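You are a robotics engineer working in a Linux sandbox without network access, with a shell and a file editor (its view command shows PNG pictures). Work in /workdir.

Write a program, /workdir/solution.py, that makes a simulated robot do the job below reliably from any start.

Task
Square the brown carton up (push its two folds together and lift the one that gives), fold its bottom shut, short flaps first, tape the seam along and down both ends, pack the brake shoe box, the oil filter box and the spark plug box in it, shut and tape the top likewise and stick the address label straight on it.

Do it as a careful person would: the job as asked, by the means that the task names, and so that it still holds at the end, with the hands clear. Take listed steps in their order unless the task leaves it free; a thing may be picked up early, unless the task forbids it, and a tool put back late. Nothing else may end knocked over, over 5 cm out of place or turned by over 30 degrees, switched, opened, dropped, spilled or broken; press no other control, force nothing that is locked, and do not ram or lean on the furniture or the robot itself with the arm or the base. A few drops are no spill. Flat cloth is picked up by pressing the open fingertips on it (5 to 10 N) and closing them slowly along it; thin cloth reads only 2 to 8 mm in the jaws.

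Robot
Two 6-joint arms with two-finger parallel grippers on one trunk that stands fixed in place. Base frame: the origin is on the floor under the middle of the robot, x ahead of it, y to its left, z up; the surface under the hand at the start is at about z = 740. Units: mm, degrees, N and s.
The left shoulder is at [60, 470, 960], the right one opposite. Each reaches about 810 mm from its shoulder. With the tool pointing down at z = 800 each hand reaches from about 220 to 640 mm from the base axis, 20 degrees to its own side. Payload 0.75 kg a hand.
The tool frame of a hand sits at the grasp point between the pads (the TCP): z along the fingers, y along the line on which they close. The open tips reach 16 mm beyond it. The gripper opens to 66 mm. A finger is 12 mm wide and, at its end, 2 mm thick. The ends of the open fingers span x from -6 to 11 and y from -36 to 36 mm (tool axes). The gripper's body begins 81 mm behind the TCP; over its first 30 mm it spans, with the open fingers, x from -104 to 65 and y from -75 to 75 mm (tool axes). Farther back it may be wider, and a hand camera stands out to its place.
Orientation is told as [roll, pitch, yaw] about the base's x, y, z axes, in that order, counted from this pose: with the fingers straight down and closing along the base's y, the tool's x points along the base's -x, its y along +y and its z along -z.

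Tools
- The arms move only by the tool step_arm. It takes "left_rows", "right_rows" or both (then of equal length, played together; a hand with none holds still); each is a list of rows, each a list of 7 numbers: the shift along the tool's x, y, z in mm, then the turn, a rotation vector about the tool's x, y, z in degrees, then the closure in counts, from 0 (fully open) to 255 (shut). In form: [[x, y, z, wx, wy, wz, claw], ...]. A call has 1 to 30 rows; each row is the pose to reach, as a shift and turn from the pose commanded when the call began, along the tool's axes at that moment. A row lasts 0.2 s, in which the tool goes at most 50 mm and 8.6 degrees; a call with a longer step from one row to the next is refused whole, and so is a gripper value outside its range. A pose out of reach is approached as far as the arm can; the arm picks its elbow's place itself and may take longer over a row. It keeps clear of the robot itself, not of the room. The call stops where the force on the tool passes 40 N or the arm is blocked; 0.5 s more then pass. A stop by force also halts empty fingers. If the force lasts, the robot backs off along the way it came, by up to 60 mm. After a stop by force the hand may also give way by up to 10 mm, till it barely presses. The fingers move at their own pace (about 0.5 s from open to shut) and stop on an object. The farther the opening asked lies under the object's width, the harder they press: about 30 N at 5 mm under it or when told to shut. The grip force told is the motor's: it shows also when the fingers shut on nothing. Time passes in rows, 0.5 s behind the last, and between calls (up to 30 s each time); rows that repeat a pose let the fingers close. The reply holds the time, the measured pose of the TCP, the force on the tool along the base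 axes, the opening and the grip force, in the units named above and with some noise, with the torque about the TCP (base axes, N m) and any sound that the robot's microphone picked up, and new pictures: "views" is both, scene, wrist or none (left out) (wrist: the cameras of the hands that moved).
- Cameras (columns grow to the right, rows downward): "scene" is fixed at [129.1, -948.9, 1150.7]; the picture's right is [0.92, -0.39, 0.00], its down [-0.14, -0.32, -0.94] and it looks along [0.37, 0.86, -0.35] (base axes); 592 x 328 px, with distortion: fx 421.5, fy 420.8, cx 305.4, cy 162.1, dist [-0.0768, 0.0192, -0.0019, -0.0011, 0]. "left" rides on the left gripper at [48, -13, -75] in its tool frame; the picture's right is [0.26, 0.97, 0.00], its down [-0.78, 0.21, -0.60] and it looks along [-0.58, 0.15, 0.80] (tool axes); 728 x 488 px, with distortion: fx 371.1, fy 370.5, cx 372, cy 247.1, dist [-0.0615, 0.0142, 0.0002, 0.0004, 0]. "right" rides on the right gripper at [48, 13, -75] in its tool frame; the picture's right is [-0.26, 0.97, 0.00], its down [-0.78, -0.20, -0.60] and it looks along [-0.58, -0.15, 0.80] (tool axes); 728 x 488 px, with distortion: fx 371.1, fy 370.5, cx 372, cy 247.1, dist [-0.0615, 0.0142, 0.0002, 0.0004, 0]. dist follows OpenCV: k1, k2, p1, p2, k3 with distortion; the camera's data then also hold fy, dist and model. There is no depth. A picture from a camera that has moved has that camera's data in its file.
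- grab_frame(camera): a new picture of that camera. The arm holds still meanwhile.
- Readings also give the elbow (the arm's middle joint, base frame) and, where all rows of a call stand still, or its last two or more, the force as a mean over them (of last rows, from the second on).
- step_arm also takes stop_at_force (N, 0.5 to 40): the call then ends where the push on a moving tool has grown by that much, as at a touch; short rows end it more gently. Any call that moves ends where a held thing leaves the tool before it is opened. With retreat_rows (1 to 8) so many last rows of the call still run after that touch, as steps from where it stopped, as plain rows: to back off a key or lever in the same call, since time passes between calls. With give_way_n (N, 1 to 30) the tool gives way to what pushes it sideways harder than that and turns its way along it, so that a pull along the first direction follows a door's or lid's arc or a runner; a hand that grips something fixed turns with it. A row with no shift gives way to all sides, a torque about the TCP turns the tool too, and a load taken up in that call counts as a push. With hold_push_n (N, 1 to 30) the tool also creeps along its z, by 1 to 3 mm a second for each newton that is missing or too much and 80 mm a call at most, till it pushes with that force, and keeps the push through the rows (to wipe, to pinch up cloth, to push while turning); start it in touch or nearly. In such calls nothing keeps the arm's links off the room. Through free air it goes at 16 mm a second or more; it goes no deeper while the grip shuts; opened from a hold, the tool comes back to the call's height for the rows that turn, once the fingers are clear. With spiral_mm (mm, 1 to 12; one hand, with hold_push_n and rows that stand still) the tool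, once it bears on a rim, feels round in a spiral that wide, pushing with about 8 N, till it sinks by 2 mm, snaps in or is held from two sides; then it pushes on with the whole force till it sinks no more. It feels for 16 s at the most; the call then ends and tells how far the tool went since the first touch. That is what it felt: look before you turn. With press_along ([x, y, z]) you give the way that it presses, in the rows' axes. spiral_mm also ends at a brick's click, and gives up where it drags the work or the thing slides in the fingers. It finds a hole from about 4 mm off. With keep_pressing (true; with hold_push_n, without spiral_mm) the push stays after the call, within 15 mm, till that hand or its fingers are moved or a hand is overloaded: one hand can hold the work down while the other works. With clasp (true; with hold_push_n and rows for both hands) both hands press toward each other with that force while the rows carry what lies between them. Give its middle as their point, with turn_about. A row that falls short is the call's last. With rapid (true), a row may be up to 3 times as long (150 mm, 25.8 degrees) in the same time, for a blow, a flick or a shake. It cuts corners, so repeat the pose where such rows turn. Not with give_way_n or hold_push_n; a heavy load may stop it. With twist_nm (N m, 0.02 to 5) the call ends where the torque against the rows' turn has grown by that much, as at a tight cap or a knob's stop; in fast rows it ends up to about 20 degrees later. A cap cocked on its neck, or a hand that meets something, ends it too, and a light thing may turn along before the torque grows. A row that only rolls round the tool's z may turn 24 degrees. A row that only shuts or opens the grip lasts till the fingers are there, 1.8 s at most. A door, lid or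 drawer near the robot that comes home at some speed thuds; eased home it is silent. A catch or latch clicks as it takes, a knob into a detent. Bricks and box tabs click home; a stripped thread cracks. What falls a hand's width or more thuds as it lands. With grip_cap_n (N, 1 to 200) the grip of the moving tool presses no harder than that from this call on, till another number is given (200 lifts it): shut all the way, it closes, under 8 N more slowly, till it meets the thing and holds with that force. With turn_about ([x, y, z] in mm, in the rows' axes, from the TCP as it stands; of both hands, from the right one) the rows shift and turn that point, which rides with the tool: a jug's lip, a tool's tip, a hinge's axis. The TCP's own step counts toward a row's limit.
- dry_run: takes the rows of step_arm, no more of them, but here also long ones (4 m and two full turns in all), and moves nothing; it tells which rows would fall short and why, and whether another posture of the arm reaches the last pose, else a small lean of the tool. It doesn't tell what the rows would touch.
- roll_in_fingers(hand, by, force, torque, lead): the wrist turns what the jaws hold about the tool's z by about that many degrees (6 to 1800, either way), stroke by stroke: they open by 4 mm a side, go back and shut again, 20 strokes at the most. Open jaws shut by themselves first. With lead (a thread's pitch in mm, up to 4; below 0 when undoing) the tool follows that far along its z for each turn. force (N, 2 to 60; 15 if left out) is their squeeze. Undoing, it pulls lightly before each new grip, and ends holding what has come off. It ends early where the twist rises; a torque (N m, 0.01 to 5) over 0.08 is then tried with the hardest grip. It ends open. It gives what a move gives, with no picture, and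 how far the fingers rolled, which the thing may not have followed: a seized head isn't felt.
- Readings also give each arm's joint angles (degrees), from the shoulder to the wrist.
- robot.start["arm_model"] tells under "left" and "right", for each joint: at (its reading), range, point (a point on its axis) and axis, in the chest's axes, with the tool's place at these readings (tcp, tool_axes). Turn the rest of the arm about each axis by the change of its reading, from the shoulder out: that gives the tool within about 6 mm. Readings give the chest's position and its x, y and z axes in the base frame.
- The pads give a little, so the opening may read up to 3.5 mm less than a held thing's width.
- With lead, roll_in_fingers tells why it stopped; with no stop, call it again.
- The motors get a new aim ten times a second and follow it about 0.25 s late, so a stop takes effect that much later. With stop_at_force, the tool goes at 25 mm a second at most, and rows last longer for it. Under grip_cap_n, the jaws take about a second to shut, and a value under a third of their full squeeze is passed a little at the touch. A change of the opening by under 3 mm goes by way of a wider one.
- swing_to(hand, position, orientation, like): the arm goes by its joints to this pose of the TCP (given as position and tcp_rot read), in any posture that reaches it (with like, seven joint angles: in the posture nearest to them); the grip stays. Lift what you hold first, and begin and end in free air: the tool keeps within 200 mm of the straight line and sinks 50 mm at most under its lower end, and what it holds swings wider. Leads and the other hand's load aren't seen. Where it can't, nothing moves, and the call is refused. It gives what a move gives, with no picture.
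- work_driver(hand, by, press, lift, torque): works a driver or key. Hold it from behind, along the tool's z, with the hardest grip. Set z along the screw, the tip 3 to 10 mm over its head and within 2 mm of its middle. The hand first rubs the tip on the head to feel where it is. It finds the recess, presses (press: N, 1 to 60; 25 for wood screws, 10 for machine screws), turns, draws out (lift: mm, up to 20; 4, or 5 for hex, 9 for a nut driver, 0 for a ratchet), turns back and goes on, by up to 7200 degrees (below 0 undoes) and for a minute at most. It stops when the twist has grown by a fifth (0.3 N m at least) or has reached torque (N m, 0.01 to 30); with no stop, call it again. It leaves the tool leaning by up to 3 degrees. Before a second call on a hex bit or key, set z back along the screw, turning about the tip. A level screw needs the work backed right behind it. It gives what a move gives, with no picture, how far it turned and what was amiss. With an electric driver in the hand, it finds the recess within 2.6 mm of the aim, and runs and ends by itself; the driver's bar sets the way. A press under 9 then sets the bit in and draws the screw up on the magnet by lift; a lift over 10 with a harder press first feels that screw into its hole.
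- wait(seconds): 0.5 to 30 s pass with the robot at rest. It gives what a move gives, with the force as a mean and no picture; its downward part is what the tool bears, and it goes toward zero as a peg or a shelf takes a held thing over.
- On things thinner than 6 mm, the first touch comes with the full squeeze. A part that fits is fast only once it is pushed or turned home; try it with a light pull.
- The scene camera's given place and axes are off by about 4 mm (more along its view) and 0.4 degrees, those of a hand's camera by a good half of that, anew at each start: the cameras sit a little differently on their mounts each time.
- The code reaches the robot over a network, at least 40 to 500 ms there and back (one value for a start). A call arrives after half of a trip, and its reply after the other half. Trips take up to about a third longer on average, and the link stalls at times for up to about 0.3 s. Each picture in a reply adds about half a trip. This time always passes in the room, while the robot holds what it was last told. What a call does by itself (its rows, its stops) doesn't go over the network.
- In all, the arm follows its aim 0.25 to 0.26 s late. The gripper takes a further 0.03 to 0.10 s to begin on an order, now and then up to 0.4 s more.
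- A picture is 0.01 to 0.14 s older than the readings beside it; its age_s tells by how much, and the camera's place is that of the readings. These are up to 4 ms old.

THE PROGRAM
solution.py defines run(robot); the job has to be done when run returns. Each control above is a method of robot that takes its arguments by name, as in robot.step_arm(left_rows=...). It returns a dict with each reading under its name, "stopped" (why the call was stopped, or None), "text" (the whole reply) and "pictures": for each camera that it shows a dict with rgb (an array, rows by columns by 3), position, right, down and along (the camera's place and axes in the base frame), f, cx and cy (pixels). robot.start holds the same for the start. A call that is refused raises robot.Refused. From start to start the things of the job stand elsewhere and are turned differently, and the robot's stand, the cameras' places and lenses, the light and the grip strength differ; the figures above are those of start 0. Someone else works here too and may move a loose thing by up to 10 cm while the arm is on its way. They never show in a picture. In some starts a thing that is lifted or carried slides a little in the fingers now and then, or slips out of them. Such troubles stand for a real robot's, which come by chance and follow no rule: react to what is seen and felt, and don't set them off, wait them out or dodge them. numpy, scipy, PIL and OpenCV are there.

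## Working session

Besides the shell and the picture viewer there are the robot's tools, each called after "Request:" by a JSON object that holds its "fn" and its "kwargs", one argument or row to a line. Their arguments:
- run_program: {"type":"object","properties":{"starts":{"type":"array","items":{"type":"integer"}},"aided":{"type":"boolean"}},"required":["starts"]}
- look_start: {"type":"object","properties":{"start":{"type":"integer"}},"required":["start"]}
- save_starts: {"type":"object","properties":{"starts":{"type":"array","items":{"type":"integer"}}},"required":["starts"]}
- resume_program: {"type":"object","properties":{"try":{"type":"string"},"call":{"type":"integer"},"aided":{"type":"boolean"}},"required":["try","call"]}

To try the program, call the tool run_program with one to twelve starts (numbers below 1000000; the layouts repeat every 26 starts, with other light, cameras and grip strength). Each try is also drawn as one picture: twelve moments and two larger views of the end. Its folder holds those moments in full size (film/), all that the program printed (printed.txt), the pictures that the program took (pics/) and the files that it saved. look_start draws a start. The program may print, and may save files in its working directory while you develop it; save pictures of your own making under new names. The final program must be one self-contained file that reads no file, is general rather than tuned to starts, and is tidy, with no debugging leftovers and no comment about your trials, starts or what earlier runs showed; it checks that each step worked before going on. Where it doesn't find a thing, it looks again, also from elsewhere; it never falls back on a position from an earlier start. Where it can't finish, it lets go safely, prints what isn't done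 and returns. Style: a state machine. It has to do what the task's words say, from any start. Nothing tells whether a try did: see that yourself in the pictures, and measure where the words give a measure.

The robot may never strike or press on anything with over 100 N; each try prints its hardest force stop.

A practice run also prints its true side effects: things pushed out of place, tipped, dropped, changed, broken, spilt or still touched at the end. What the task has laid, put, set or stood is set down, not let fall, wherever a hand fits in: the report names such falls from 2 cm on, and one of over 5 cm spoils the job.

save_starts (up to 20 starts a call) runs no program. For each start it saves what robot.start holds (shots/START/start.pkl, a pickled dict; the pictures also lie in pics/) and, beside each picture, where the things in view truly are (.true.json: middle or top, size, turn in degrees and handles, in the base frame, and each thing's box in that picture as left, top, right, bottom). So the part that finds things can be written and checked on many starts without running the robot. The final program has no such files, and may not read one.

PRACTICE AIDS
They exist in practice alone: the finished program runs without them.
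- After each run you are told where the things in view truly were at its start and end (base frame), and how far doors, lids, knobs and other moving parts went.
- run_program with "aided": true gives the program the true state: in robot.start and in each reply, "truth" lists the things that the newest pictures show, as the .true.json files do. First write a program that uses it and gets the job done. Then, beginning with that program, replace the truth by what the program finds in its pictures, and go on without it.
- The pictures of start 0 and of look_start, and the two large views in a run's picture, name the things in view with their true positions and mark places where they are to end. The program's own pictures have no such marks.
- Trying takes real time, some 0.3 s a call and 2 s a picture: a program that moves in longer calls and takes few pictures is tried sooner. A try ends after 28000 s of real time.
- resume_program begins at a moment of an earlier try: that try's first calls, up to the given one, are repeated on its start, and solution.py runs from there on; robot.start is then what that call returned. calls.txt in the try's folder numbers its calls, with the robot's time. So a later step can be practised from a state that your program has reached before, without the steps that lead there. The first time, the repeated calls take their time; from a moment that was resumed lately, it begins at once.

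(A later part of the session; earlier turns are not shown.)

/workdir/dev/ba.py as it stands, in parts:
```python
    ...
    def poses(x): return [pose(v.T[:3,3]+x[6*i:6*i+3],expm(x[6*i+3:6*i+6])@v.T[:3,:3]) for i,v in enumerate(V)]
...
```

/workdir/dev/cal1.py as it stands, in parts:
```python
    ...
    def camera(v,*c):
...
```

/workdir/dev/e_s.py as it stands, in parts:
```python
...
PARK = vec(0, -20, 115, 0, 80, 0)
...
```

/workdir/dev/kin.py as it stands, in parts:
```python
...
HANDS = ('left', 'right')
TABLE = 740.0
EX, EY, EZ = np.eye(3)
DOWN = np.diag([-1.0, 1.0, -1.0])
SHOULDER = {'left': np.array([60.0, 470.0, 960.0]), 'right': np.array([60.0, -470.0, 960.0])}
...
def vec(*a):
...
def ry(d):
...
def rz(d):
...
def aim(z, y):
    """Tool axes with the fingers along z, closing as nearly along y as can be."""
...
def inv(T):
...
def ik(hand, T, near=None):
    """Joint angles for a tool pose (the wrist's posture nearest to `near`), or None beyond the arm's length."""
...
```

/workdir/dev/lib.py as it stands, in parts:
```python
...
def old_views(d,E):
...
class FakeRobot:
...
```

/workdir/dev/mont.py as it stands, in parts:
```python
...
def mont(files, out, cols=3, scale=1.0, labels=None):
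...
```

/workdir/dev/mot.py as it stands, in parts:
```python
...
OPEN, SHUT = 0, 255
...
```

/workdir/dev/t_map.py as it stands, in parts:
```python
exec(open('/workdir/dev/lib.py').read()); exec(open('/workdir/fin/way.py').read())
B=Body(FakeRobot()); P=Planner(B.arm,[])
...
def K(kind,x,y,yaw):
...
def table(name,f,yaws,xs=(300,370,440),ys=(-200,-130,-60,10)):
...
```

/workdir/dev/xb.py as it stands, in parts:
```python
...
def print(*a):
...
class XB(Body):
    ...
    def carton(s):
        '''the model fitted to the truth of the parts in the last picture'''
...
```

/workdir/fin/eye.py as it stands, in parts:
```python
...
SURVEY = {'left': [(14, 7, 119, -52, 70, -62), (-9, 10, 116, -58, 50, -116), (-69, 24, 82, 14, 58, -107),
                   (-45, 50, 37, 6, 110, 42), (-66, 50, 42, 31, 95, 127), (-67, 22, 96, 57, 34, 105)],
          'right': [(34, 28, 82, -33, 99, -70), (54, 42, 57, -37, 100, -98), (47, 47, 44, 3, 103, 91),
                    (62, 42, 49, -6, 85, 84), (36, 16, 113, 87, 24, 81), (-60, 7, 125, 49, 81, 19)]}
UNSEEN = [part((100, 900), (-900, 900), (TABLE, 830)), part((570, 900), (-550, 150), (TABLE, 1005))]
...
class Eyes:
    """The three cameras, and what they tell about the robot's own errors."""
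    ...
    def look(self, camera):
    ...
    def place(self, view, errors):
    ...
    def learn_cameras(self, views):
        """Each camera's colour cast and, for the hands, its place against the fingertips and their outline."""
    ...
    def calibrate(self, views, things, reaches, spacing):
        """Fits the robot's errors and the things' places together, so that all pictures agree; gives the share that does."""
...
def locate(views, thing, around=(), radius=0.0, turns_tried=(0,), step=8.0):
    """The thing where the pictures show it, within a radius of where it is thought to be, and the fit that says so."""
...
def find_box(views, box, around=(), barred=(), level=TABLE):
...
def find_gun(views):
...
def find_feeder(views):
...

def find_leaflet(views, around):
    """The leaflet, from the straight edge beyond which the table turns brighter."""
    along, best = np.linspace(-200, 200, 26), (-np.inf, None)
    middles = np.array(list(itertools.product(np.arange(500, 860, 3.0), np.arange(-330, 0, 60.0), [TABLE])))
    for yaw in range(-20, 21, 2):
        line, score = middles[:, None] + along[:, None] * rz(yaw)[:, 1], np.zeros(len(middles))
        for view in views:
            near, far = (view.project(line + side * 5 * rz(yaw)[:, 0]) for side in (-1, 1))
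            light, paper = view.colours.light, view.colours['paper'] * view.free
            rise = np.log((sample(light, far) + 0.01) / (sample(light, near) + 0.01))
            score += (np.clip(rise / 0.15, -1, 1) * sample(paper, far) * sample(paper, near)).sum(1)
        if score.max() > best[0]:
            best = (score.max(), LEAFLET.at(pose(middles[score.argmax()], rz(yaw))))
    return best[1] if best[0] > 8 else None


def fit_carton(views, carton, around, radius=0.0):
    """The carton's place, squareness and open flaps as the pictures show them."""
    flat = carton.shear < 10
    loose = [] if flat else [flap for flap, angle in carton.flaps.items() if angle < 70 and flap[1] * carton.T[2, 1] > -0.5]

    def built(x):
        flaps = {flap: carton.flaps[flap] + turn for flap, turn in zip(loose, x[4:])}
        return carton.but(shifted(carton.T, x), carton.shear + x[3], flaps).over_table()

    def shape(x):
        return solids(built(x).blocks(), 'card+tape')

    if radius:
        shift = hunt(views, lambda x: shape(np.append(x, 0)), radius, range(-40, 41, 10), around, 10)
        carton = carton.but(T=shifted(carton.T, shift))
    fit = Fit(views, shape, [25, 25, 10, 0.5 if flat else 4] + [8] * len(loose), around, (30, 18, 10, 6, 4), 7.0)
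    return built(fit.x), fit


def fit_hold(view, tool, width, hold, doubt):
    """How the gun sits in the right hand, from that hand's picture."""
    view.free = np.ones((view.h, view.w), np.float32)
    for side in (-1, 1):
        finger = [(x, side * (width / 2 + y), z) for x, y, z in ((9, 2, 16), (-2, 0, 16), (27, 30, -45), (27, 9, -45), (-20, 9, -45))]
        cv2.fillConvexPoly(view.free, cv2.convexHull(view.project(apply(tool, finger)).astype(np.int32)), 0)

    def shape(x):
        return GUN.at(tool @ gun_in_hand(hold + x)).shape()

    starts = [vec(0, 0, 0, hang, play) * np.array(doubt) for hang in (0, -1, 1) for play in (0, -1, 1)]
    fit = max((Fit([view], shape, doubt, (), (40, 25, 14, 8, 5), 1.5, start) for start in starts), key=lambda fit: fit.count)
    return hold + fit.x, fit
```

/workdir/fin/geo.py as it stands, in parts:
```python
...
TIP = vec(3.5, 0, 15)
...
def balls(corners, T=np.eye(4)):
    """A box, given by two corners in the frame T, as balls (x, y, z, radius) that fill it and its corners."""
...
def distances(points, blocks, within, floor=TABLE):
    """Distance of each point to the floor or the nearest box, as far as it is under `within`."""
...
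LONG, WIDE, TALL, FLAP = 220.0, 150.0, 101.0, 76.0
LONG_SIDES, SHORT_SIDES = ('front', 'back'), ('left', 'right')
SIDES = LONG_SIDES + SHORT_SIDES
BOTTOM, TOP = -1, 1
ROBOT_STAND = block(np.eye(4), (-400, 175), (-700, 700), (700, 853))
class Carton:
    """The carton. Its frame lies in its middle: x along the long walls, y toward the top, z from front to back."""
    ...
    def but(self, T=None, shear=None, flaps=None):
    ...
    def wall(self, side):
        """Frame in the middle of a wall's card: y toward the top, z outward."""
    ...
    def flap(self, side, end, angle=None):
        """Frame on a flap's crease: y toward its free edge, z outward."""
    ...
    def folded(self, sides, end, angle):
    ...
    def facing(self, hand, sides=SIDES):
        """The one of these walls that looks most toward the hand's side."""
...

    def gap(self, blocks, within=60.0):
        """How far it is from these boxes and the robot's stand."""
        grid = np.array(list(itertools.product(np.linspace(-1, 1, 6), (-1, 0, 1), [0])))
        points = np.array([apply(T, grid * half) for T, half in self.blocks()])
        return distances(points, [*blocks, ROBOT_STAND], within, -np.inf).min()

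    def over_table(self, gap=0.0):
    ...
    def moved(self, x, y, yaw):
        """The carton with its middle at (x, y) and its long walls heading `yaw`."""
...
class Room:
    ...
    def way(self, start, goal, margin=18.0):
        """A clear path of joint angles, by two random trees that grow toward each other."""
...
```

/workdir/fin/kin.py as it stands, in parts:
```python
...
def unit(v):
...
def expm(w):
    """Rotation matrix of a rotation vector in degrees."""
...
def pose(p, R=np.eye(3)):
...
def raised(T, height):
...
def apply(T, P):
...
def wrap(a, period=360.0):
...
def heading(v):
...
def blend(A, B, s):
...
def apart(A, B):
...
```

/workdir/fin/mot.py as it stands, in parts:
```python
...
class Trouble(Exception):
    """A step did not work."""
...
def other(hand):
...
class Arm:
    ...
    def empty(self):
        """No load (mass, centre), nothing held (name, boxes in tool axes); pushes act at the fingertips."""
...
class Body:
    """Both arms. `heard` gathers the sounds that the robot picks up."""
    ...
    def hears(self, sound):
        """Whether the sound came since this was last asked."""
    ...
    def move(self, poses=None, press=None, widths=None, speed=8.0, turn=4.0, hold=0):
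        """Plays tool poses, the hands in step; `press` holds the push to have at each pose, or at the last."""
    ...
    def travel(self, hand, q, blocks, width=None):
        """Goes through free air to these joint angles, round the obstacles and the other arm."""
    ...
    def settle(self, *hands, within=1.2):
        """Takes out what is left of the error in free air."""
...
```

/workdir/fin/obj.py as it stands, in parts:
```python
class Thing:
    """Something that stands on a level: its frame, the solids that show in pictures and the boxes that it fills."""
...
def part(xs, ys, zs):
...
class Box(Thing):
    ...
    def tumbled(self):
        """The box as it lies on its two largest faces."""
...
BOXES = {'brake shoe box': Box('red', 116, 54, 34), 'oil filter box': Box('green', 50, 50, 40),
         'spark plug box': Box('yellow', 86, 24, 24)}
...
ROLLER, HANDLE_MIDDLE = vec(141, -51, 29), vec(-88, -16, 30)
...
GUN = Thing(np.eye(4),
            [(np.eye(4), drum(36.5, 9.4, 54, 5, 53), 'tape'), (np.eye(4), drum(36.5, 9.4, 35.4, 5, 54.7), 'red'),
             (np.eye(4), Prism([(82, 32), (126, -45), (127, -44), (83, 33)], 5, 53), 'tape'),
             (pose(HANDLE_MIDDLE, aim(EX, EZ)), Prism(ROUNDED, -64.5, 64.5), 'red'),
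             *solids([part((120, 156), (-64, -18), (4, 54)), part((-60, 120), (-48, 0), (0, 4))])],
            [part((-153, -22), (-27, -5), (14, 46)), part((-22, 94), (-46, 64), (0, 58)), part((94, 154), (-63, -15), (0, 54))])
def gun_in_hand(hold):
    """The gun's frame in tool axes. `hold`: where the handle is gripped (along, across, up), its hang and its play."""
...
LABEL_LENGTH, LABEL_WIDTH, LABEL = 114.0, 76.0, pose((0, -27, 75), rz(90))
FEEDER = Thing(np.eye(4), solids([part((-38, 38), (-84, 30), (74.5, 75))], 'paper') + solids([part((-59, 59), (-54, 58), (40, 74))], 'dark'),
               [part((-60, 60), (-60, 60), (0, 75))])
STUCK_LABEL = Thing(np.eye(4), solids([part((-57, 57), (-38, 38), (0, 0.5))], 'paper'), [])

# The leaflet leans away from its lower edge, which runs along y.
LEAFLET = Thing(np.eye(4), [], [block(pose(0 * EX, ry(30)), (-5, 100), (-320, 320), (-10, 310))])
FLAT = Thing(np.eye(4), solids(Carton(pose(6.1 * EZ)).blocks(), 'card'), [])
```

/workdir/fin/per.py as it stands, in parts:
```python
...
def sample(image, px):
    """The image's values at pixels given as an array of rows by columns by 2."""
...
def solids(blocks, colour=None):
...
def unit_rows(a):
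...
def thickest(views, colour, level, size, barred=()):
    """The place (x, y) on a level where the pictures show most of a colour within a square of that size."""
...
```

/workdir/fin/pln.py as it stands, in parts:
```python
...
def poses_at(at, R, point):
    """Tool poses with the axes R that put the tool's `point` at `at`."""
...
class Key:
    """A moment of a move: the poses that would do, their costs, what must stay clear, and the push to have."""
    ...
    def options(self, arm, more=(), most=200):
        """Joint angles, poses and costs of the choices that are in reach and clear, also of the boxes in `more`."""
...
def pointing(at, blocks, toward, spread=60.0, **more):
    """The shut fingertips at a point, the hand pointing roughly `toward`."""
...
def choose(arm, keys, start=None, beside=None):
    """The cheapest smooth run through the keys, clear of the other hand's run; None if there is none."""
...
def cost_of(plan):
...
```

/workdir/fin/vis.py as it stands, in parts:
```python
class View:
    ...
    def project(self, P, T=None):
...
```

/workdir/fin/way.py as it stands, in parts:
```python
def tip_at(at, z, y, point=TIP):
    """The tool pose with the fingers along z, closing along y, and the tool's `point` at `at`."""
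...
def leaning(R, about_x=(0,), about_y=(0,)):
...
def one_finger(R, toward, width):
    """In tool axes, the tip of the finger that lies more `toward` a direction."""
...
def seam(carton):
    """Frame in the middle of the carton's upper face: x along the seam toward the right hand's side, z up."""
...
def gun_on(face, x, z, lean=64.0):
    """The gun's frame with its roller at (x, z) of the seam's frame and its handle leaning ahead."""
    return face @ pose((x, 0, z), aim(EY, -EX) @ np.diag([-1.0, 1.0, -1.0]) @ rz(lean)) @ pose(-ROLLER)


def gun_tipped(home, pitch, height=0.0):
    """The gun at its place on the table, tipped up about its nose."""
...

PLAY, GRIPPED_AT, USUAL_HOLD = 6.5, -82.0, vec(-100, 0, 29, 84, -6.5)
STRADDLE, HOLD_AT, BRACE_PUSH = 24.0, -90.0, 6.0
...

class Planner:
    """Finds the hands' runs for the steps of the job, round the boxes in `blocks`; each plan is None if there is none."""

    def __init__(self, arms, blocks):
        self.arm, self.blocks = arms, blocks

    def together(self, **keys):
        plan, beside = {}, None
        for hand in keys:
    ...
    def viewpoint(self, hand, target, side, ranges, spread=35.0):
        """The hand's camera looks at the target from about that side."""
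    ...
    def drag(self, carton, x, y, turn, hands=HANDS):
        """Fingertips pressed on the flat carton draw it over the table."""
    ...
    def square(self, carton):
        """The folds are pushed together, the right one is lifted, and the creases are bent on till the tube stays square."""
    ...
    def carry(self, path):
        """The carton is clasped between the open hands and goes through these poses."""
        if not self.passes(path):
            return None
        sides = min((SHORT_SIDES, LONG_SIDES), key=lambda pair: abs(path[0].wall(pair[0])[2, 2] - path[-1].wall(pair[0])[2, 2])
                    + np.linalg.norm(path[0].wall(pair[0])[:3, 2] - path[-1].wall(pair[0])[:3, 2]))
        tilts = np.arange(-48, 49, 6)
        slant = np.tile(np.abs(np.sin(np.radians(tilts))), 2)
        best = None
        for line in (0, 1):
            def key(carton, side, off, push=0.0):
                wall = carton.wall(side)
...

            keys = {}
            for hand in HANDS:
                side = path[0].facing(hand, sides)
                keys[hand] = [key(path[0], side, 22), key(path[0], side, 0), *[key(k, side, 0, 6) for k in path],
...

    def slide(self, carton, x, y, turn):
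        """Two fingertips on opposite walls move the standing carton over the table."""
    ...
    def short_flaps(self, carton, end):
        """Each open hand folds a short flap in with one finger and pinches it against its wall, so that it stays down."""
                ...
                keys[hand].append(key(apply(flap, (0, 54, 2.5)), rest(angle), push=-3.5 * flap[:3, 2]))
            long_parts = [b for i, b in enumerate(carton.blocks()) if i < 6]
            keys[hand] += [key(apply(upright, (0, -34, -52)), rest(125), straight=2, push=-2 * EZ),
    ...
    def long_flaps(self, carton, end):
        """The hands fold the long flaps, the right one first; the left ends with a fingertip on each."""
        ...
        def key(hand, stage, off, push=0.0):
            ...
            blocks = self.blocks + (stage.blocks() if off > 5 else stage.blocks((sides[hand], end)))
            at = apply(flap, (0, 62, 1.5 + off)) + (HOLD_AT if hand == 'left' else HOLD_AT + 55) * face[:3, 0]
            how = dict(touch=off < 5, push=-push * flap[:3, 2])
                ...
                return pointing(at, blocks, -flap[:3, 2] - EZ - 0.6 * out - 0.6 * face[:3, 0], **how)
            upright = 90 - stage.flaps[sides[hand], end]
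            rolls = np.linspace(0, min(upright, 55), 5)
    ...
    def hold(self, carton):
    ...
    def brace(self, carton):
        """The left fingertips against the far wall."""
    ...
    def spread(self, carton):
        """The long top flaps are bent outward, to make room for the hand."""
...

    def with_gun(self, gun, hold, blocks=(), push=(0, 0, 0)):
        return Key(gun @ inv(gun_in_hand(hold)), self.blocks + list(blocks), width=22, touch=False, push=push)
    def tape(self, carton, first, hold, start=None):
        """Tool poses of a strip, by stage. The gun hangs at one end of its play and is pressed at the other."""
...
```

```bash
cd /workdir/fin; sed -i 's/aim(EY, -EX) @ np.diag(\[-1.0, 1.0, -1.0\]) @ rz(lean)/aim(EY, -EX) @ rz(lean)/' way.py
cat > /tmp/t.py <<'E'
__name__='x'
exec(open('/workdir/dev/t_map.py').read())
table('tape B',lambda x,y,w:P.tape(K('down',x,y,w).folded(SIDES,BOTTOM,90),-55,USUAL_HOLD),(-100,-115,-135,-150))
table('tape T',lambda x,y,w:P.tape(K('up',x,y,w).folded(SIDES,TOP,90),-55,USUAL_HOLD),(-100,-115,-135,-150))
def dump(**keys):
    for h,ks in keys.items():
        q=None
        for i,k in enumerate(ks):
            q=ik(SHOULDER[h],k.poses[0],q); print(h,i,None if q is None else q.round(),len(k.options(B.arm[h])[0]))
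P.together=dump
P.square(K('flat',400,-300,-90))
E
python3 /tmp/t.py
```

```text
tape B
  -100  999   15   14   16 |  999   10   11   13 |  999    9    9   11
  -115  999  999  999  999 |   16   17   20   26 |   10   12   15   20
  -135  999  999  999   25 |  999  999  999  999 |  999   40  999  999
  -150  999  999  999   15 |  999  999   19   16 |  999  999   29   23
  s/plan 0.03
tape T
  -100   10   13   16   18 |    8   10   12   14 |    7    8    9   11
  -115  999  999  999  999 |   13   19   24   33 |   11   14   17   23
  -135  999  999  999   27 |  999  999  999   59 |  999  999  999  999
  -150  999   27   15   13 |  999  999   21   17 |  999   57   30   24
  s/plan 0.04
left 0 [-55.  65.  38. -17.  57.  42.] 2
left 1 [-55.  69.  36. -17.  56.  42.] 0
left 2 [-56.  75.  24. -16.  62.  39.] 0
left 3 [-56.  75.  24. -16.  62.  39.] 0
left 4 [-56.  75.  24. -16.  62.  39.] 0
left 5 [-56.  75.  24. -16.  62.  39.] 0
left 6 [-54.  65.  47. -30.  43.  54.] 2
left 7 [-52.  62.  57. -48.  34.  72.] 2
left 8 [-52.  61.  59. -49.  34.  74.] 2
left 9 [-52.  61.  59. -49.  34.  74.] 2
left 10 [-52.  61.  59. -49.  34.  74.] 2
left 11 [-52.  62.  58. -49.  34.  73.] 2
left 12 [-52.  56.  62. -54.  34.  77.] 2
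left 13 [-52.  54.  60. -55.  36.  76.] 2
left 14 [-53.  54.  54. -55.  37.  72.] 2
left 15 [-54.  57.  45. -53.  39.  67.] 2
left 16 [-52.  53.  58. -55.  36.  74.] 2
left 17 [-52.  56.  62. -54.  35.  77.] 2
left 18 [-52.  62.  58. -49.  34.  73.] 2
left 19 [-51.  58.  65. -53.  33.  79.] 2
left 20 [-51.  52.  65. -34.  40.  61.] 2
right 0 [ -23.   28.  116.   37.   55. -139.] 2
right 1 [ -22.   32.  116.   38.   52. -142.] 2
right 2 [ -20.   31.  118.   40.   51. -141.] 2
right 3 [ -20.   28.  118.   38.   53. -139.] 2
right 4 [ -19.   24.  118.   37.   56. -135.] 2
right 5 [ -23.   25.  116.   44.   67. -141.] 2
right 6 [ -21.   23.  117.   48.   71. -141.] 2
right 7 [ -20.   22.  118.   52.   74. -141.] 2
right 8 [ -18.   22.  119.   56.   75. -142.] 2
right 9 [ -14.   20.  120.   59.   74. -140.] 2
right 10 [ -10.   19.  121.   61.   72. -138.] 2
right 11 [  -8.   18.  122.   63.   70. -138.] 2
right 12 [  -8.   18.  122.   63.   70. -138.] 2
right 13 [  -8.   18.  122.   63.   70. -138.] 2
right 14 [  -8.   18.  122.   63.   70. -138.] 2
right 15 [  -8.   18.  122.   63.   70. -138.] 2
right 16 [  -8.   18.  122.   63.   70. -138.] 2
right 17 [  -8.   18.  122.   63.   70. -138.] 2
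right 18 [  -8.   18.  122.   63.   70. -138.] 2
right 19 [ -14.   19.  120.   58.   75. -139.] 2
right 20 [ -17.   16.  118.   56.   79. -136.] 2
```

```bash
cd /workdir/fin; cat >> way.py <<'E'

    def carry_gun(self, goal, hold, blocks=()):
        """The hanging gun goes to a pose by an even turn, which keeps its weight from twisting it in the fingers."""
        arm, grip = self.arm['right'], inv(gun_in_hand(hold))
        held = [ball for T, half in GUN.at(inv(grip)).blocks() for ball in balls((-half, half), T)]
        shifts = np.array(list(itertools.product((-80, -40, 0, 40), (-60, 0, 60), (-40, 0, 40, 80, 120))))
        keys = []
        for s in np.linspace(0, 1, 7)[1:]:
            T, bulge = blend(arm.goal, goal @ grip, s), math.sin(math.pi * s)
            keys.append(Key([pose(bulge * shift) @ T for shift in shifts], self.blocks + list(blocks),
                            (((shifts - 40 * EZ) / 60) ** 2).sum(1), 22, False, held=held if s < 1 else ()))
        return choose(arm, keys, arm.q)

    def pick_gun(self, home):
        """The handle is gripped from above and drawn up, the nose staying on the table till the gun hangs."""
        stages = ((0, 100, 0), (0, 29, 0), (30, 150, 10), (60, 273, 20), (80, 353, 28))
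        return choose(self.arm['right'], [Key(home @ pose((GRIPPED_AT + ahead, HANDLE_MIDDLE[1], z), ry(-tilt) @ DOWN), self.blocks, width=54, touch=False)
                                          for ahead, z, tilt in stages])

    def lay_gun(self, home, hold, start=None):
        """The gun's nose is set on the table and its handle lowered."""
        def key(pitch, height):
            slipped = vec(*hold[:3], hold[3] * pitch / 70, 0)
            return Key(gun_tipped(home, pitch, height) @ inv(gun_in_hand(slipped)), self.blocks, width=22, touch=False)

        return choose(self.arm['right'], [key(70, 8), *[key(pitch, 0) for pitch in np.linspace(70, 0, 8)]], start)

    def pinch_label(self, hand, label, yaw):
        def key(x, z):
            return Key(label_grip(label, x, z, yaw), self.blocks, width=26)

        return choose(self.arm[hand], [key(-40, 12), key(-15, 0), key(17, 0), key(18, 20), key(22, 50), key(22, 100)])

    def lay_label(self, hand, place, yaw, carton):
        """One hand brings the label and slides out from under it while the other presses it on."""
        blocks, ahead = self.blocks + carton.blocks(), place[:3, 0]
        bring = [Key(label_grip(place, x, z, yaw), blocks, width=12) for x, z in ((17, 100), (17, 6), (17, 6), (-10, 5), (-50, 5), (-70, 60))]
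        press = [pointing(apply(place, (15, 0, z)), blocks, -EZ - ahead, 40, touch=z < 5, push=-push * EZ)
                 for z, push in ((60, 0), (30, 0), (1, 0), (1, 8), (1, 0), (30, 0))]
        return self.together(**{hand: bring, other(hand): press})

    def dab(self, hand, at, carton):
        return self.together(**{hand: [pointing(at + z * EZ, self.blocks + carton.blocks(), -EZ, 50, touch=z < 5, push=-push * EZ)
                                       for z, push in ((25, 0), (1, 0), (1, 8), (1, 0), (25, 0))]})

    def shift_box(self, hand, box, places, costs, carton):
        """The grip on a box and the place for it that go best together: a run to pick it up and one to set it down."""
        arm, blocks, best = self.arm[hand], self.blocks + carton.blocks(), (math.inf, None, None)
        width, square = min(box.size[1] + 18, OPEN), box.size[0] == box.size[1]
        for yaw, pitch in itertools.product(range(0, 360, 90 if square else 180), range(-30, 31, 10)):
            R = rz(yaw) @ DOWN @ ry(pitch)
            grip = pose((box.size[2] - min(17, box.size[2] / 2 + 1)) * EZ - R @ TIP, R)
            pick = choose(arm, [Key(raised(box.T @ grip, z), blocks, (pitch / 20) ** 2, width) for z in (70, 0, 70)])
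            if not pick or pick.cost > best[0]:
                continue
            _, poses, cost = Key(places @ grip, blocks, costs, box.size[1] + 8).options(arm)
            for T, spent in zip(poses[:6], cost):
                over = carton.T[2, 3] - 5 - TABLE + 75 if carton.contains(T[:3, 3]) else 60
                put = choose(arm, [Key(raised(T, z), blocks, width=box.size[1] + 8) for z in (over, over / 2, 0)])
                if put and pick.cost + put.cost + spent < best[0]:
                    best = (pick.cost + put.cost + spent, pick, put)
        return best
E
python3 - <<'E'
s=open('/workdir/fin/way.py').read()
s=s.replace('''PLAY, GRIPPED_AT''','''def label_grip(label, x, z, yaw):
    """The tool pose with the fingertips x from the label's near end and z over it."""
    return label @ tip_at(vec(x - LABEL_LENGTH / 2, 0, z), rz(yaw) @ ry(25) @ EX, EZ)


PLAY, GRIPPED_AT''',1)
open('/workdir/fin/way.py','w').write(s)
s=open('/workdir/fin/geo.py').read()
s=s.replace('''    def gap(self, blocks''','''    def contains(self, point):
        """Whether a point lies within its walls, at any height."""
        x, _, z = apply(inv(self.T), point)
        return self.shear > 60 and abs(self.T[2, 1]) > 0.9 and abs(x) < LONG / 2 and abs(z) < WIDE / 2

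    def gap(self, blocks''',1)
open('/workdir/fin/geo.py','w').write(s)
E
cat > /tmp/t.py <<'E'
__name__='x'
exec(open('/workdir/dev/t_map.py').read())
xs=(300,370,440,500)
for beta in (72,84,98):
  H=vec(-105,0,29,beta,-6.5)
  table(f'tape B {beta}',lambda x,y,w:P.tape(K('down',x,y,w).folded(SIDES,BOTTOM,90),-55,H),(-75,-85,-95,-105),xs)
table('long B',lambda x,y,w:P.long_flaps(K('down',x,y,w).folded(SHORT_SIDES,BOTTOM,88),BOTTOM),(-96,),xs)
table('long T',lambda x,y,w:P.long_flaps(K('up',x,y,w).folded(SHORT_SIDES,TOP,88).folded(LONG_SIDES,TOP,-35),TOP),(-96,),xs)
table('short T',lambda x,y,w:P.short_flaps(K('up',x,y,w).folded(LONG_SIDES,TOP,-35),TOP),(-96,),xs)
table('spread',lambda x,y,w:P.spread(K('up',x,y,w)),(-96,),xs)
table('brace',lambda x,y,w:P.brace(K('up',x,y,w).folded(SIDES,TOP,90)),(-96,),xs)
table('slide90',lambda x,y,w:P.slide(K('up',x,y,w).folded(SIDES,TOP,90),x,y,90),(-96,-6),xs)
table('slide60',lambda x,y,w:P.slide(K('down',x,y,w).folded(SIDES,BOTTOM,90),x,y,60),(-96,-36,24),xs)
E
python3 /tmp/t.py
```

```text
tape B 72
  -75  999  999  999  999 |  999  999  999  999 |  999  999  999  999 |  999  999  999  999
  -85  999  999  999  999 |  999  999  999  999 |  999  999  999  999 |  999  999  999  999
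  -95  999  999   14   10 |  999  999  999   10 |  999  999  999  999 |  999  999  999  999
  -105  999  999   14   13 |  999  999   11   11 |  999  999   10   10 |  999  999  999   13
  s/plan 0.02
tape B 84
  -75  999  999  999   11 |  999  999  999  999 |  999  999  999  999 |  999  999  999  999
  -85  999  999   10    9 |  999  999   12   10 |  999  999  999  999 |  999  999  999  999
  -95  999   14   12   13 |  999   11    9   11 |  999  999    9    9 |  999  999  999  999
  -105  999   20   18   20 |  999   11   13   15 |   11    9   11   13 |  999    9   10   11
  s/plan 0.03
tape B 98
  -75  999    8    8    9 |  999   10    8    8 |  999  999  999  999 |  999  999  999  999
  -85   10    9   11   13 |    8    7    9   10 |  999    8    8    9 |  999  999  999  999
  -95   12   13   17   21 |    8   10   12   16 |    7    8   10   13 |    8    8    9   12
  -105   21  999  999  999 |   11   15   20   30 |    9   12   16   22 |    8   10   13   18
  s/plan 0.03
long B
  -96   11   12   15   16 |   12   13   16  999 |   16   16   20  999 |  999   30  999  999
  s/plan 0.77
long T
  -96  999  999  999  999 |  999  999  999  999 |   39  999  999  999 |  999  999  999  999
  s/plan 0.12
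short T
  -96    6    3    3    3 |   14    3    3    3 |   42    6    3    3 |  999   25    4    2
  s/plan 0.75
spread
  -96    3    4    5    5 |    3    4    4    4 |    5    3    4    5 |   11    5    6   21
  s/plan 1.61
brace
  -96    1    1    1    1 |    1    1    1    1 |    1    1    1    1 |    2    1    1    1
  s/plan 0.18
slide90
  -96  999  999  999  999 |  999  999  999  999 |  999  999  999  999 |  999  999  999  999
  -6  999  999  999  999 |   64  999   92  999 |  999  999  999  999 |  999  999  999  999
  s/plan 1.38
slide60
  -96  999  999  999  999 |   11   10   10   11 |   10   12   12   14 |   16   16   20   34
  -36    9    9    9    9 |    9    8    8    8 |   15    9    8    8 |  999   16    9    8
  24  999  999  999  999 |  999   39   19   16 |  999  999   53   33 |  999  999  999  999
  s/plan 1.4
```

```bash
cd /workdir/fin; cat >> /workdir/dev/t_map.py <<'E'
def why(**keys):
    for h,ks in keys.items():
        O=[k.options(B.arm[h]) for k in ks]; r=choose(B.arm[h],ks)
        print(h,[len(o[0]) for o in O],[round(o[2].min()) for o in O if len(o[0])],r and round(r.cost))
        if r: print('   ',[(T[:3,2]*10).round().astype(int).tolist() for T in r.poses])
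E
cat > /tmp/t.py <<'E'
__name__='x'
exec(open('/workdir/dev/t_map.py').read())
xs=(340,400,460); ys=(-160,-110,-60,-10)
table('long T',lambda x,y,w:P.long_flaps(K('up',x,y,w).folded(SHORT_SIDES,TOP,88).folded(LONG_SIDES,TOP,-35),TOP),(-108,),xs,ys)
table('long B',lambda x,y,w:P.long_flaps(K('down',x,y,w).folded(SHORT_SIDES,BOTTOM,88),BOTTOM),(-108,),xs,ys)
table('slide90',lambda x,y,w:P.slide(K('up',x,y,w).folded(SIDES,TOP,90),x,y,90),(-45,),xs,ys)
table('slide90',lambda x,y,w:P.slide(K('down',x,y,w).folded(SIDES,BOTTOM,90),x,y,90),(-45,),xs,ys)
P.together=why
for x in (340,400,460):
  P.long_flaps(K('up',x,-80,-108).folded(SHORT_SIDES,TOP,88).folded(LONG_SIDES,TOP,-35),TOP)
P.long_flaps(K('down',440,-10,-108).folded(SHORT_SIDES,BOTTOM,88),BOTTOM)
E
python3 /tmp/t.py
```

```text
long T
  -108  999  999  999  999 |   26   26   30   34 |   39   37  999  999
  s/plan 0.62
long B
  -108   12   13   13   13 |   13   14   14   17 |   25   17   19   23
  s/plan 1.06
slide90
  -45   20   18   17   17 |   29   19   16   16 |  999   34   26   21
  s/plan 2.19
slide90
  -45   16   14   14   14 |   17   14   13   13 |   35   21   17   16
  s/plan 2.3
left [0, 30, 119, 162, 180, 149, 146, 38] [1, 0, 0, 0, 0, 0, 0] None
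right [400, 400, 400, 400, 400, 400, 400, 400] [1, 0, 0, 0, 0, 0, 0, 0] 4
    [[-5, 8, -3], [-5, 8, -3], [-5, 7, -5], [-4, 6, -6], [-4, 5, -8], [-4, 5, -8], [-4, 5, -8], [-4, 5, -8]]
left [34, 85, 156, 184, 169, 150, 126, 38] [3, 0, 0, 0, 0, 0, 0, 0] 22
    [[4, -9, 1], [5, -8, 0], [7, -7, -2], [6, -7, -3], [6, -7, -4], [3, -6, -7], [1, -5, -8], [-2, -5, -9]]
right [190, 400, 400, 400, 400, 400, 400, 400] [3, 0, 0, 0, 0, 0, 0, 0] 7
    [[-2, 10, -2], [-3, 9, -3], [-4, 8, -5], [-4, 6, -6], [-4, 5, -8], [-4, 4, -9], [-4, 4, -9], [-4, 4, -9]]
left [58, 109, 166, 185, 142, 127, 97, 24] [1, 0, 0, 0, 0, 0, 0, 1] 19
    [[3, -9, 3], [4, -9, 1], [5, -8, -1], [5, -7, -5], [4, -5, -8], [2, -4, -9], [1, -4, -9], [-2, -5, -9]]
right [0, 400, 400, 400, 400, 400, 348, 400] [1, 1, 0, 0, 0, 0, 0] None
left [147, 194, 201, 182, 169, 151, 129, 38] [0, 0, 0, 0, 0, 0, 0, 0] 12
    [[8, -6, -2], [7, -6, -4], [3, -6, -7], [3, -6, -7], [2, -6, -8], [1, -5, -8], [0, -5, -9], [-2, -5, -9]]
right [155, 400, 400, 400, 400, 400, 265, 400] [2, 1, 1, 1, 0, 0, 0, 0] 8
    [[-1, 9, -3], [-1, 9, -3], [-2, 8, -5], [0, 8, -6], [0, 6, -8], [0, 6, -8], [0, 6, -8], [0, 6, -8]]
```

```bash
cd /workdir; cat > /tmp/t.py <<'E'
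exec(open('/workdir/dev/lib.py').read())
ims=[]
for n in (0,1,21,17,13,10,5,22):
    E=Eyes(Body(FakeRobot())); V=old_views(f'/workdir/runs/051_start{n}',E); s=0.3
    gx,gy=np.meshgrid(np.arange(900,50,-1/s),np.arange(650,-850,-1/s),indexing='ij'); G=np.stack([gx,gy,gx*0+740],-1)
    E.learn_cameras(V); acc=np.zeros(G.shape); best=np.zeros(gx.shape)
    for v in V[:-1]:
        px=v.project(G); ray=unit_rows(G-v.T[:3,3]); w=sample(v.free,px)*(ray@v.T[:3,2]>.3)*ray[...,2]**2
        m=w>best; acc[m]=sample(v.rgb,px)[m]; best[m]=w[m]
    im=acc[...,::-1].astype(np.uint8).copy()
    for y in (400,200,0): cv2.line(im,(int((650-y)*s),0),(int((650-y)*s),12),(0,0,255),2)
    ims.append(im)
mont(ims,'/workdir/view/a.png',3,1,[str(n) for n in (0,1,21,17,13,10,5,22)])
E
python3 /tmp/t.py
```

```text
(no output)
```

View /workdir/view/a.png

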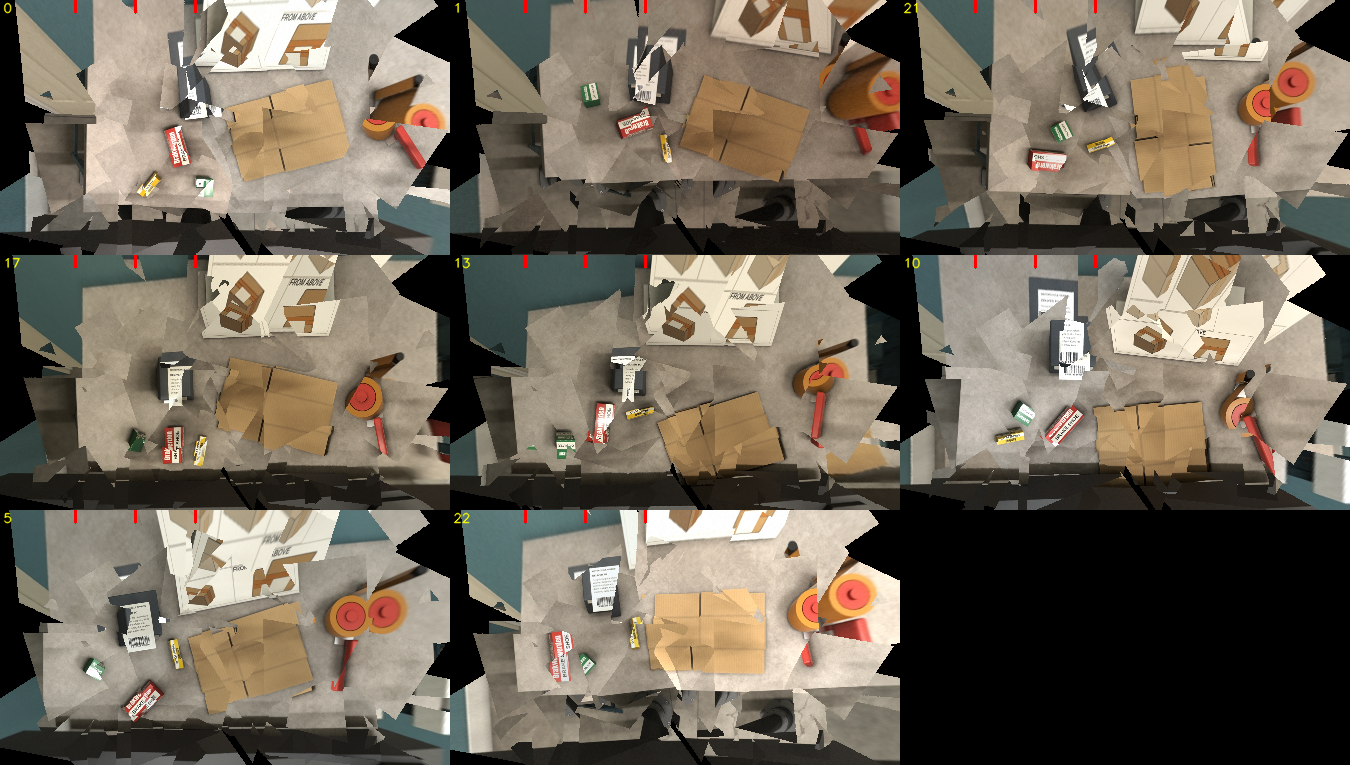

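```bash
cd /workdir; python3 - <<'E'
s=open('/workdir/fin/eye.py').read()
a=s.index('def find_leaflet'); b=s.index('def fit_carton')
s=s[:a]+'''def find_line(views, middles, yaws, reach, judge):
    """The straight line on the table, as a frame with x across it, whose two sides `judge` likes best; and its score."""
    along, best = np.linspace(-reach, reach, 26), (None, -np.inf)
    for yaw in yaws:
        line, score = middles[:, None] + along[:, None] * rz(yaw)[:, 1], 0.0
        for view in views:
            near, far = (view.project(line + side * 5 * rz(yaw)[:, 0]) for side in (-1, 1))
            rise = np.log((sample(view.colours.light, far) + 0.01) / (sample(view.colours.light, near) + 0.01))
            grey = view.colours['paper'] * view.free
            score += judge(np.clip(rise / 0.15, -1, 1) * sample(grey, near), sample(grey, far), sample(view.free, far))
        if score.max() > best[1]:
            best = (pose(middles[score.argmax()], rz(yaw)), score.max())
    return best


def find_leaflet(views):
    """The leaflet, from the straight edge beyond which the table turns brighter."""
    middles = np.array(list(itertools.product(np.arange(500, 860, 3.0), np.arange(-330, 0, 60.0), [TABLE])))
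    foot, score = find_line(views, middles, range(-20, 21, 2), 200, lambda rise, grey, free: (rise * grey).sum(1))
    return LEAFLET.at(foot) if score > 8 else None


def find_table(views):
    """The table's near and left edges, as frames with x pointing off the table."""
    def judge(rise, grey, free):
        return np.abs((rise * free).sum(1))

    near = np.array([(x, -50, TABLE) for x in np.arange(140, 380, 4.0)])
    left = np.array([(450, y, TABLE) for y in np.arange(250, 640, 4.0)])
    return [find_line(views, near, range(168, 193), 300, judge)[0], find_line(views, left, range(78, 103), 170, judge)[0]]


'''+s[b:]
open('/workdir/fin/eye.py','w').write(s)
E
cat > /tmp/t.py <<'E'
exec(open('/workdir/dev/lib.py').read())
for n in (0,1,21,17,13,10,5,22,2,6,12,20):
    E=Eyes(Body(FakeRobot())); E.errors,E.mount,E.grey,E.clear=pickle.load(open(f'/tmp/eye{n}.pkl','rb')); V=old_views(f'/workdir/runs/051_start{n}',E)
    t=time.time(); a,b=find_table(V); L=find_leaflet(V); print(n,a[:2,3],heading(a[:3,0]),b[:2,3],heading(b[:3,0]),L.T[:2,3],round(time.time()-t,1))
E
python3 /tmp/t.py
```

```text
0 [200. -50.] 180.0 [450. 350.] 90.0 [ 674. -210.] 1.5
1 [304. -50.] 180.0 [450. 350.] 90.0 [ 755. -330.] 1.5
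21 [256. -50.] -179.0 [450. 350.] 90.0 [ 728. -330.] 1.6
17 [188. -50.] 180.0 [450. 398.] 90.0 [ 635. -270.] 1.6
13 [188. -50.] 179.0 [450. 446.] 90.0 [ 608. -210.] 1.6
10 [192. -50.] 179.0 [450. 446.] 90.0 [ 563. -270.] 1.6
5 [192. -50.] -179.0 [450. 494.] 90.0 [ 569. -150.] 1.7
22 [312. -50.] 180.0 [450. 450.] 90.0 [ 806. -210.] 1.6
2 [192. -50.] 180.0 [450. 446.] 91.0 [ 632. -210.] 1.6
6 [304. -50.] 180.0 [450. 502.] 90.0 [ 788. -150.] 1.6
12 [196. -50.] 180.0 [450. 498.] 90.0 [ 656. -210.] 1.7
20 [252. -50.] -179.0 [450. 498.] 90.0 [731. -90.] 1.7
```

```bash
cd /workdir/fin; python3 - <<'E'
s=open('way.py').read()
def rep(a,b,n=1):
    global s
    assert a in s,a
    s=s.replace(a,b,n)
def between(a,b,new):
    global s
    i=s.index(a); j=s.index(b,i); s=s[:i]+new+s[j:]
between('def label_grip','class Planner','''def label_grip(label, x, z, grip):
    """The tool pose with the fingertips x from the label's near end and z over it; `grip` is the hand's yaw and way up."""
    return label @ tip_at(vec(x - LABEL_LENGTH / 2, 0, z), rz(grip[0]) @ ry(25) @ EX, grip[1] * EZ)


def tippings(carton, end, x, y, turn):
    """Paths just over the table that bring one end of the carton up and its middle to (x, y)."""
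    axis, start = EX if abs(carton.T[2, 0]) < 0.5 else EZ, carton.T[:3, 3]
    shift = vec(x, y, start[2]) - start
    moves = np.linspace(0, 1, 2 + int(max(np.linalg.norm(shift) / 50, abs(turn) / 15)))
    for angle in (-90, 90, -180, 180):
        if end * (carton.T[:3, :3] @ expm(angle * axis))[2, 1] > 0.9:
            rolls = np.linspace(0, 1, 1 + abs(angle) // 15)
            for shares in ([(m, 0) for m in moves] + [(1, r) for r in rolls[1:]], [(0, r) for r in rolls] + [(m, 1) for m in moves[1:]]):
                path = [carton.but(pose(start + m * shift, rz(m * turn) @ carton.T[:3, :3] @ expm(r * angle * axis))) for m, r in shares]
                yield [carton, *[k.over_table(14) for k in path], path[-1].over_table(2)]


PLAY, GRIPPED_AT, USUAL_HOLD = 6.5, -82.0, vec(-100, 0, 29, 84, -6.5)
STRADDLE, HOLD_AT, STRIP_STARTS = 30.0, -90.0, (-55.0, 15.0)


def strip(first):
    """The stages of a strip of tape: the roller's x and z in the seam's frame, the gun's lean, the push down and inward."""
    cut = [(113 + max(12, -26.6 * math.sin(math.radians(lean - 70.2))), -50, lean, 0, 3) for lean in (54, 46, 40, 34, 26)]
    return {'hover': [(first, 45, 64, 0, 0)], 'land': [(first, 13, 64, 0, 0), (first, 13, 64, 6, 0)],
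            'along': [(65, 13, 64, 6, 0)], 'to the edge': [(106, 13, 64, 6, 0)],
            'over': [(106, 16, 64, 0, 0), (134, 9, 64, 0, 0)], 'round': [(134, -6, 64, 0, 0), (127, -6, 64, 0, 0)],
            'down': [(125, -6, 64, 0, 6), (125, -50, 64, 0, 6)], 'cut': cut,
            'away': [(cut[-1][0], -50, 26, 0, 0), (160, -50, 26, 0, 0), (200, 80, 26, 0, 0)]}


''')
between("        sides = min((SHORT_SIDES, LONG_SIDES)","        tilts = ","        sides = SHORT_SIDES if abs(path[0].T[2, 0]) < 0.5 else LONG_SIDES\n")
rep("at = apply(flap, (0, 62, 1.5 + off))","at = apply(flap, (0, 61, 1.5 + off))")
between("            upright = 90 - stage","        for hand in HANDS:\n            keys[hand] = [key(hand, stages[0], 20)",'''            rolls = np.linspace(0, min(90 - stage.flaps[sides[hand], end], 80), 6)
            R = np.concatenate([leaning(aim(-flap[:3, 2], way * flap[:3, 1]), way * rolls, range(-50, 51, 10)) for way in (1, -1)])
            if off > 5:
                at = at - 12 * flap[:3, 2] - 30 * R[:, :, 2]
            return Key(poses_at(at, R, one_finger(R, -flap[:3, 1], STRADDLE)), blocks, width=STRADDLE, **how)

''')
rep("long_parts = [b for i, b in enumerate(carton.blocks()) if i < 6]","long_parts = carton.blocks()[:6]")
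between("    def with_gun","    def carry_gun",'''    def tape(self, carton, first, hold):
        """The gun hangs at one end of its play in the fingers and lies at the other while it is pressed on the top."""
        keys = [Key(gun_on(seam(carton), x, z, lean) @ inv(gun_in_hand(np.append(hold[:4], PLAY if down else -PLAY))),
                    self.blocks + carton.blocks(), width=22, touch=False) for x, z, lean, down, _ in sum(strip(first).values(), [])]
        return self.together(right=keys)

''')
between("    def pinch_label","    def lay_label",'''    def pinch_label(self, hand, label, grip, carton):
        return choose(self.arm[hand], [Key(label_grip(label, x, z, grip), self.blocks + carton.blocks(), (grip[0] / 20) ** 2, 26)
                                       for x, z in ((-40, 12), (-15, 0), (17, 0), (18, 20), (22, 50), (22, 100))])

''')
rep("def lay_label(self, hand, place, yaw, carton)","def lay_label(self, hand, place, grip, carton)")
rep("label_grip(place, x, z, yaw)","label_grip(place, x, z, grip)")
s=s[:s.index("    def shift_box")]+'''    def reach_inside(self, carton):
        """Whether the left hand gets down to all of the carton's floor."""
        face, plan = seam(carton), {}
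        R = np.concatenate([leaning(aim(-EZ, way * face[:3, 0]), about_y=range(-20, 21, 10)) for way in (1, -1)])
        for spot in itertools.product((-36, 36), (-35, 35)):
            plan[spot] = choose(self.arm['left'], [Key(poses_at(apply(face, (*spot, z)), R, TIP), self.blocks, width=OPEN) for z in (50, -85)])
        return plan if all(plan.values()) else None

    def shift_box(self, hand, box, places, costs, carton):
        """The grip on a box and the place for it that go best together: their cost, and runs to pick it up and set it down."""
        arm, blocks, best = self.arm[hand], self.blocks + carton.blocks(), (math.inf, None, None)

        def rise(T):
            return 130 if carton.contains(T[:3, 3]) else 70

        width, square = min(box.size[1] + 22, OPEN), box.size[0] == box.size[1]
        for pitch, yaw in itertools.product((0, -10, 10, -20, 20, -30, 30), range(0, 360, 90 if square else 180)):
            R = rz(yaw) @ DOWN @ ry(pitch)
            grip = pose((box.size[2] - min(18, box.size[2] - 8)) * EZ - R @ TIP, R)
            pick = choose(arm, [Key(raised(box.T @ grip, s * rise(box.T)), blocks, (pitch / 25) ** 2, width, False) for s in (1, 0, 1)])
            if not pick or pick.cost > best[0]:
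                continue
            _, poses, cost = Key(places @ grip, blocks, costs, box.size[1] + 8, False).options(arm)
            for T, spent in zip(poses[:6], cost):
                put = choose(arm, [Key(raised(T, s * rise(T)), blocks, width=box.size[1] + 8, touch=False) for s in (1, 0.5, 0)])
                if put and pick.cost + put.cost + spent < best[0]:
                    best = (pick.cost + put.cost + spent, pick, put)
        return best


def footprints(box, xs, ys, yaws, frame):
    """Frames for a box on a grid in a frame, and points round its foot in each."""
    local = np.array([pose((x, y, 0), rz(yaw)) for yaw in yaws for x in xs for y in ys])
    rim = np.array([(a, b, 0.5) for a in np.linspace(-0.5, 0.5, 7) for b in (-0.5, 0, 0.5)]) * box.size
    return frame @ local, local[:, :2, 3], rim @ local[:, :3, :3].transpose(0, 2, 1) + local[:, None, :3, 3]


PACKING = {'brake shoe box': (36, 0), 'oil filter box': (30, 44), 'spark plug box': (36, 20)}
FLOOR = 7.0


def room_in_carton(box, rim):
    """How far points of a box, in the seam's frame, are from the long walls and from where the short flaps sweep."""
    swept = math.sqrt(FLAP ** 2 - (97 - box.size[2]) ** 2)
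    return 75.5 - np.abs(rim[..., 1]).max(-1), LONG / 2 - swept - np.abs(rim[..., 0]).max(-1)


def places_in(carton, name, box, packed):
    """Where a box can go on the carton's floor, and what each place costs."""
    floor = raised(seam(carton), TABLE + FLOOR + 3 - seam(carton)[2, 3])
    places, at, rim = footprints(box, range(-66, 67, 3), range(-57, 58, 3), range(0, 180, 30), floor)
    side, ends = room_in_carton(box, rim)
    keep = (side > 4) & (ends > 3)
    gap = np.minimum(distances(apply(floor, rim[keep]), packed, 20, -np.inf).min(1), side[keep])
    cost = np.linalg.norm(np.abs(at[keep]) - PACKING[name], axis=1) / 3 + (np.maximum(12 - gap, 0) / 3) ** 2
    return places[keep][gap > 4], cost[gap > 4]
'''
open('way.py','w').write(s)

s=open('obj.py').read()
rep('''               [part((-60, 60), (-60, 60), (0, 75))])
''','''               [part((-60, 60), (-60, 60), (0, 75))])
JUTTING_LABEL = Thing(np.eye(4), [], [part((-38, 38), (-84, -58), (68, 78))])
''')
open('obj.py','w').write(s)

s=open('eye.py').read()
rep('''def fit_hold(''','''def find_carton(views, carton, around):
    """The carton where it is thought to be, else wherever it has got to and on whichever side it has come to lie."""
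    best = fit_carton(views, carton, around)
    tips = [0 * EX] + [angle * axis for axis, angle in ((EX, 90), (EX, -90), (EY, 90), (EY, -90), (EX, 180)) if carton.shear > 60]
    for tip in tips:
        if best[1].support > 0.6:
            break
        found = fit_carton(views, carton.but(carton.T @ pose(0 * EX, expm(tip))).over_table(), around, 150)
        best = max(best, found, key=lambda pair: pair[1].support * math.sqrt(pair[1].count))
    return best


def fit_hold(''')
open('eye.py','w').write(s)
E
cat > job.py <<'E'


GUN_NAME, LABEL_NAME = 'tape gun', 'address label'
TAPING_SPOT, PACKING_SPOT, SQUARING_SPOT = vec(400, -90), vec(380, -10), vec(410, -170)
TAPING_YAWS = (-107, -101, -113, -95)
GLANCE_FROM = {'left': vec(-0.25, 0.65, 0.75), 'right': vec(-0.25, -0.65, 0.75)}


def need(condition, otherwise):
    if not condition:
        raise Trouble(otherwise)
    return condition


def effort(steps, carton):
    """What it costs to do these steps with the carton so; infinite if one cannot be done."""
    total = 0.0
    for step in steps:
        total += cost_of(step(carton))
        if total == math.inf:
            break
    return total


class Bench:
    """The robot at its table: where things are, and the moves that the steps of the job have in common."""

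    def __init__(self, robot):
        self.body = Body(robot)
        self.eyes, self.arm = Eyes(self.body), self.body.arm
        self.things, self.packed, self.edges, self.carton = {}, {}, [], None
        self.hold, self.gun_home = USUAL_HOLD, None

    def thing(self, name):
        return self.things.get(name) or self.packed[name].at(self.carton.T @ self.packed[name].T)

    def blocks(self, *without):
        return [b for name in (*self.things, *self.packed) if name not in without for b in self.thing(name).blocks()]

    def planner(self, *without):
        return Planner(self.arm, self.blocks(*without))

    def on_table(self, points):
        """How far points are from the table's edges."""
        return np.min([-apply(inv(edge), points)[..., 0] for edge in self.edges], 0)

    def begin(self, plan):
        """The hands go to the starts of their runs, if need be after the idle ones have made way."""
        blocks = self.blocks() + self.carton.blocks()
        for made_way in (False, True):
            try:
                for hand, run in need(plan, 'the arms find no way to do it').items():
                    self.body.travel(hand, run.q[0], blocks, None if self.arm[hand].holds else run.widths[0])
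                return self.body.settle(*plan)
            except NoWay:
                if made_way:
                    raise
                self.park()

    def park(self):
        for hand, arm in self.arm.items():
            if not arm.press.any() and not arm.holds:
                self.body.travel(hand, PARK, self.blocks() + self.carton.blocks())

    def views_of(self, target, hands=HANDS, ranges=(330, 280, 390), sides=GLANCE_FROM):
        """Pictures of a place from these hands and from the fixed camera."""
        plan = {}
        for hand in hands:
            blocks = self.blocks() + self.carton.blocks() + self.arm[other(hand)].blocks() * bool(self.arm[other(hand)].press.any())
            plan[hand] = Planner(self.arm, blocks).viewpoint(hand, target, sides[hand], ranges)
        plan = {hand: run for hand, run in plan.items() if run}
        if plan:
            self.begin(plan)
        return [self.eyes.look(camera) for camera in (*plan, 'scene')]

    def glance(self):
        """Looks where the carton is and how it is folded; gives the pictures."""
        for ranges in ((330, 280, 390), (450, 390, 330)):
            views = self.views_of(self.carton.T[:3, 3], ranges=ranges)
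            carton, fit = find_carton(views, self.carton, solids(self.blocks(*self.packed)))
            if fit.support > 0.45:
                self.carton = carton
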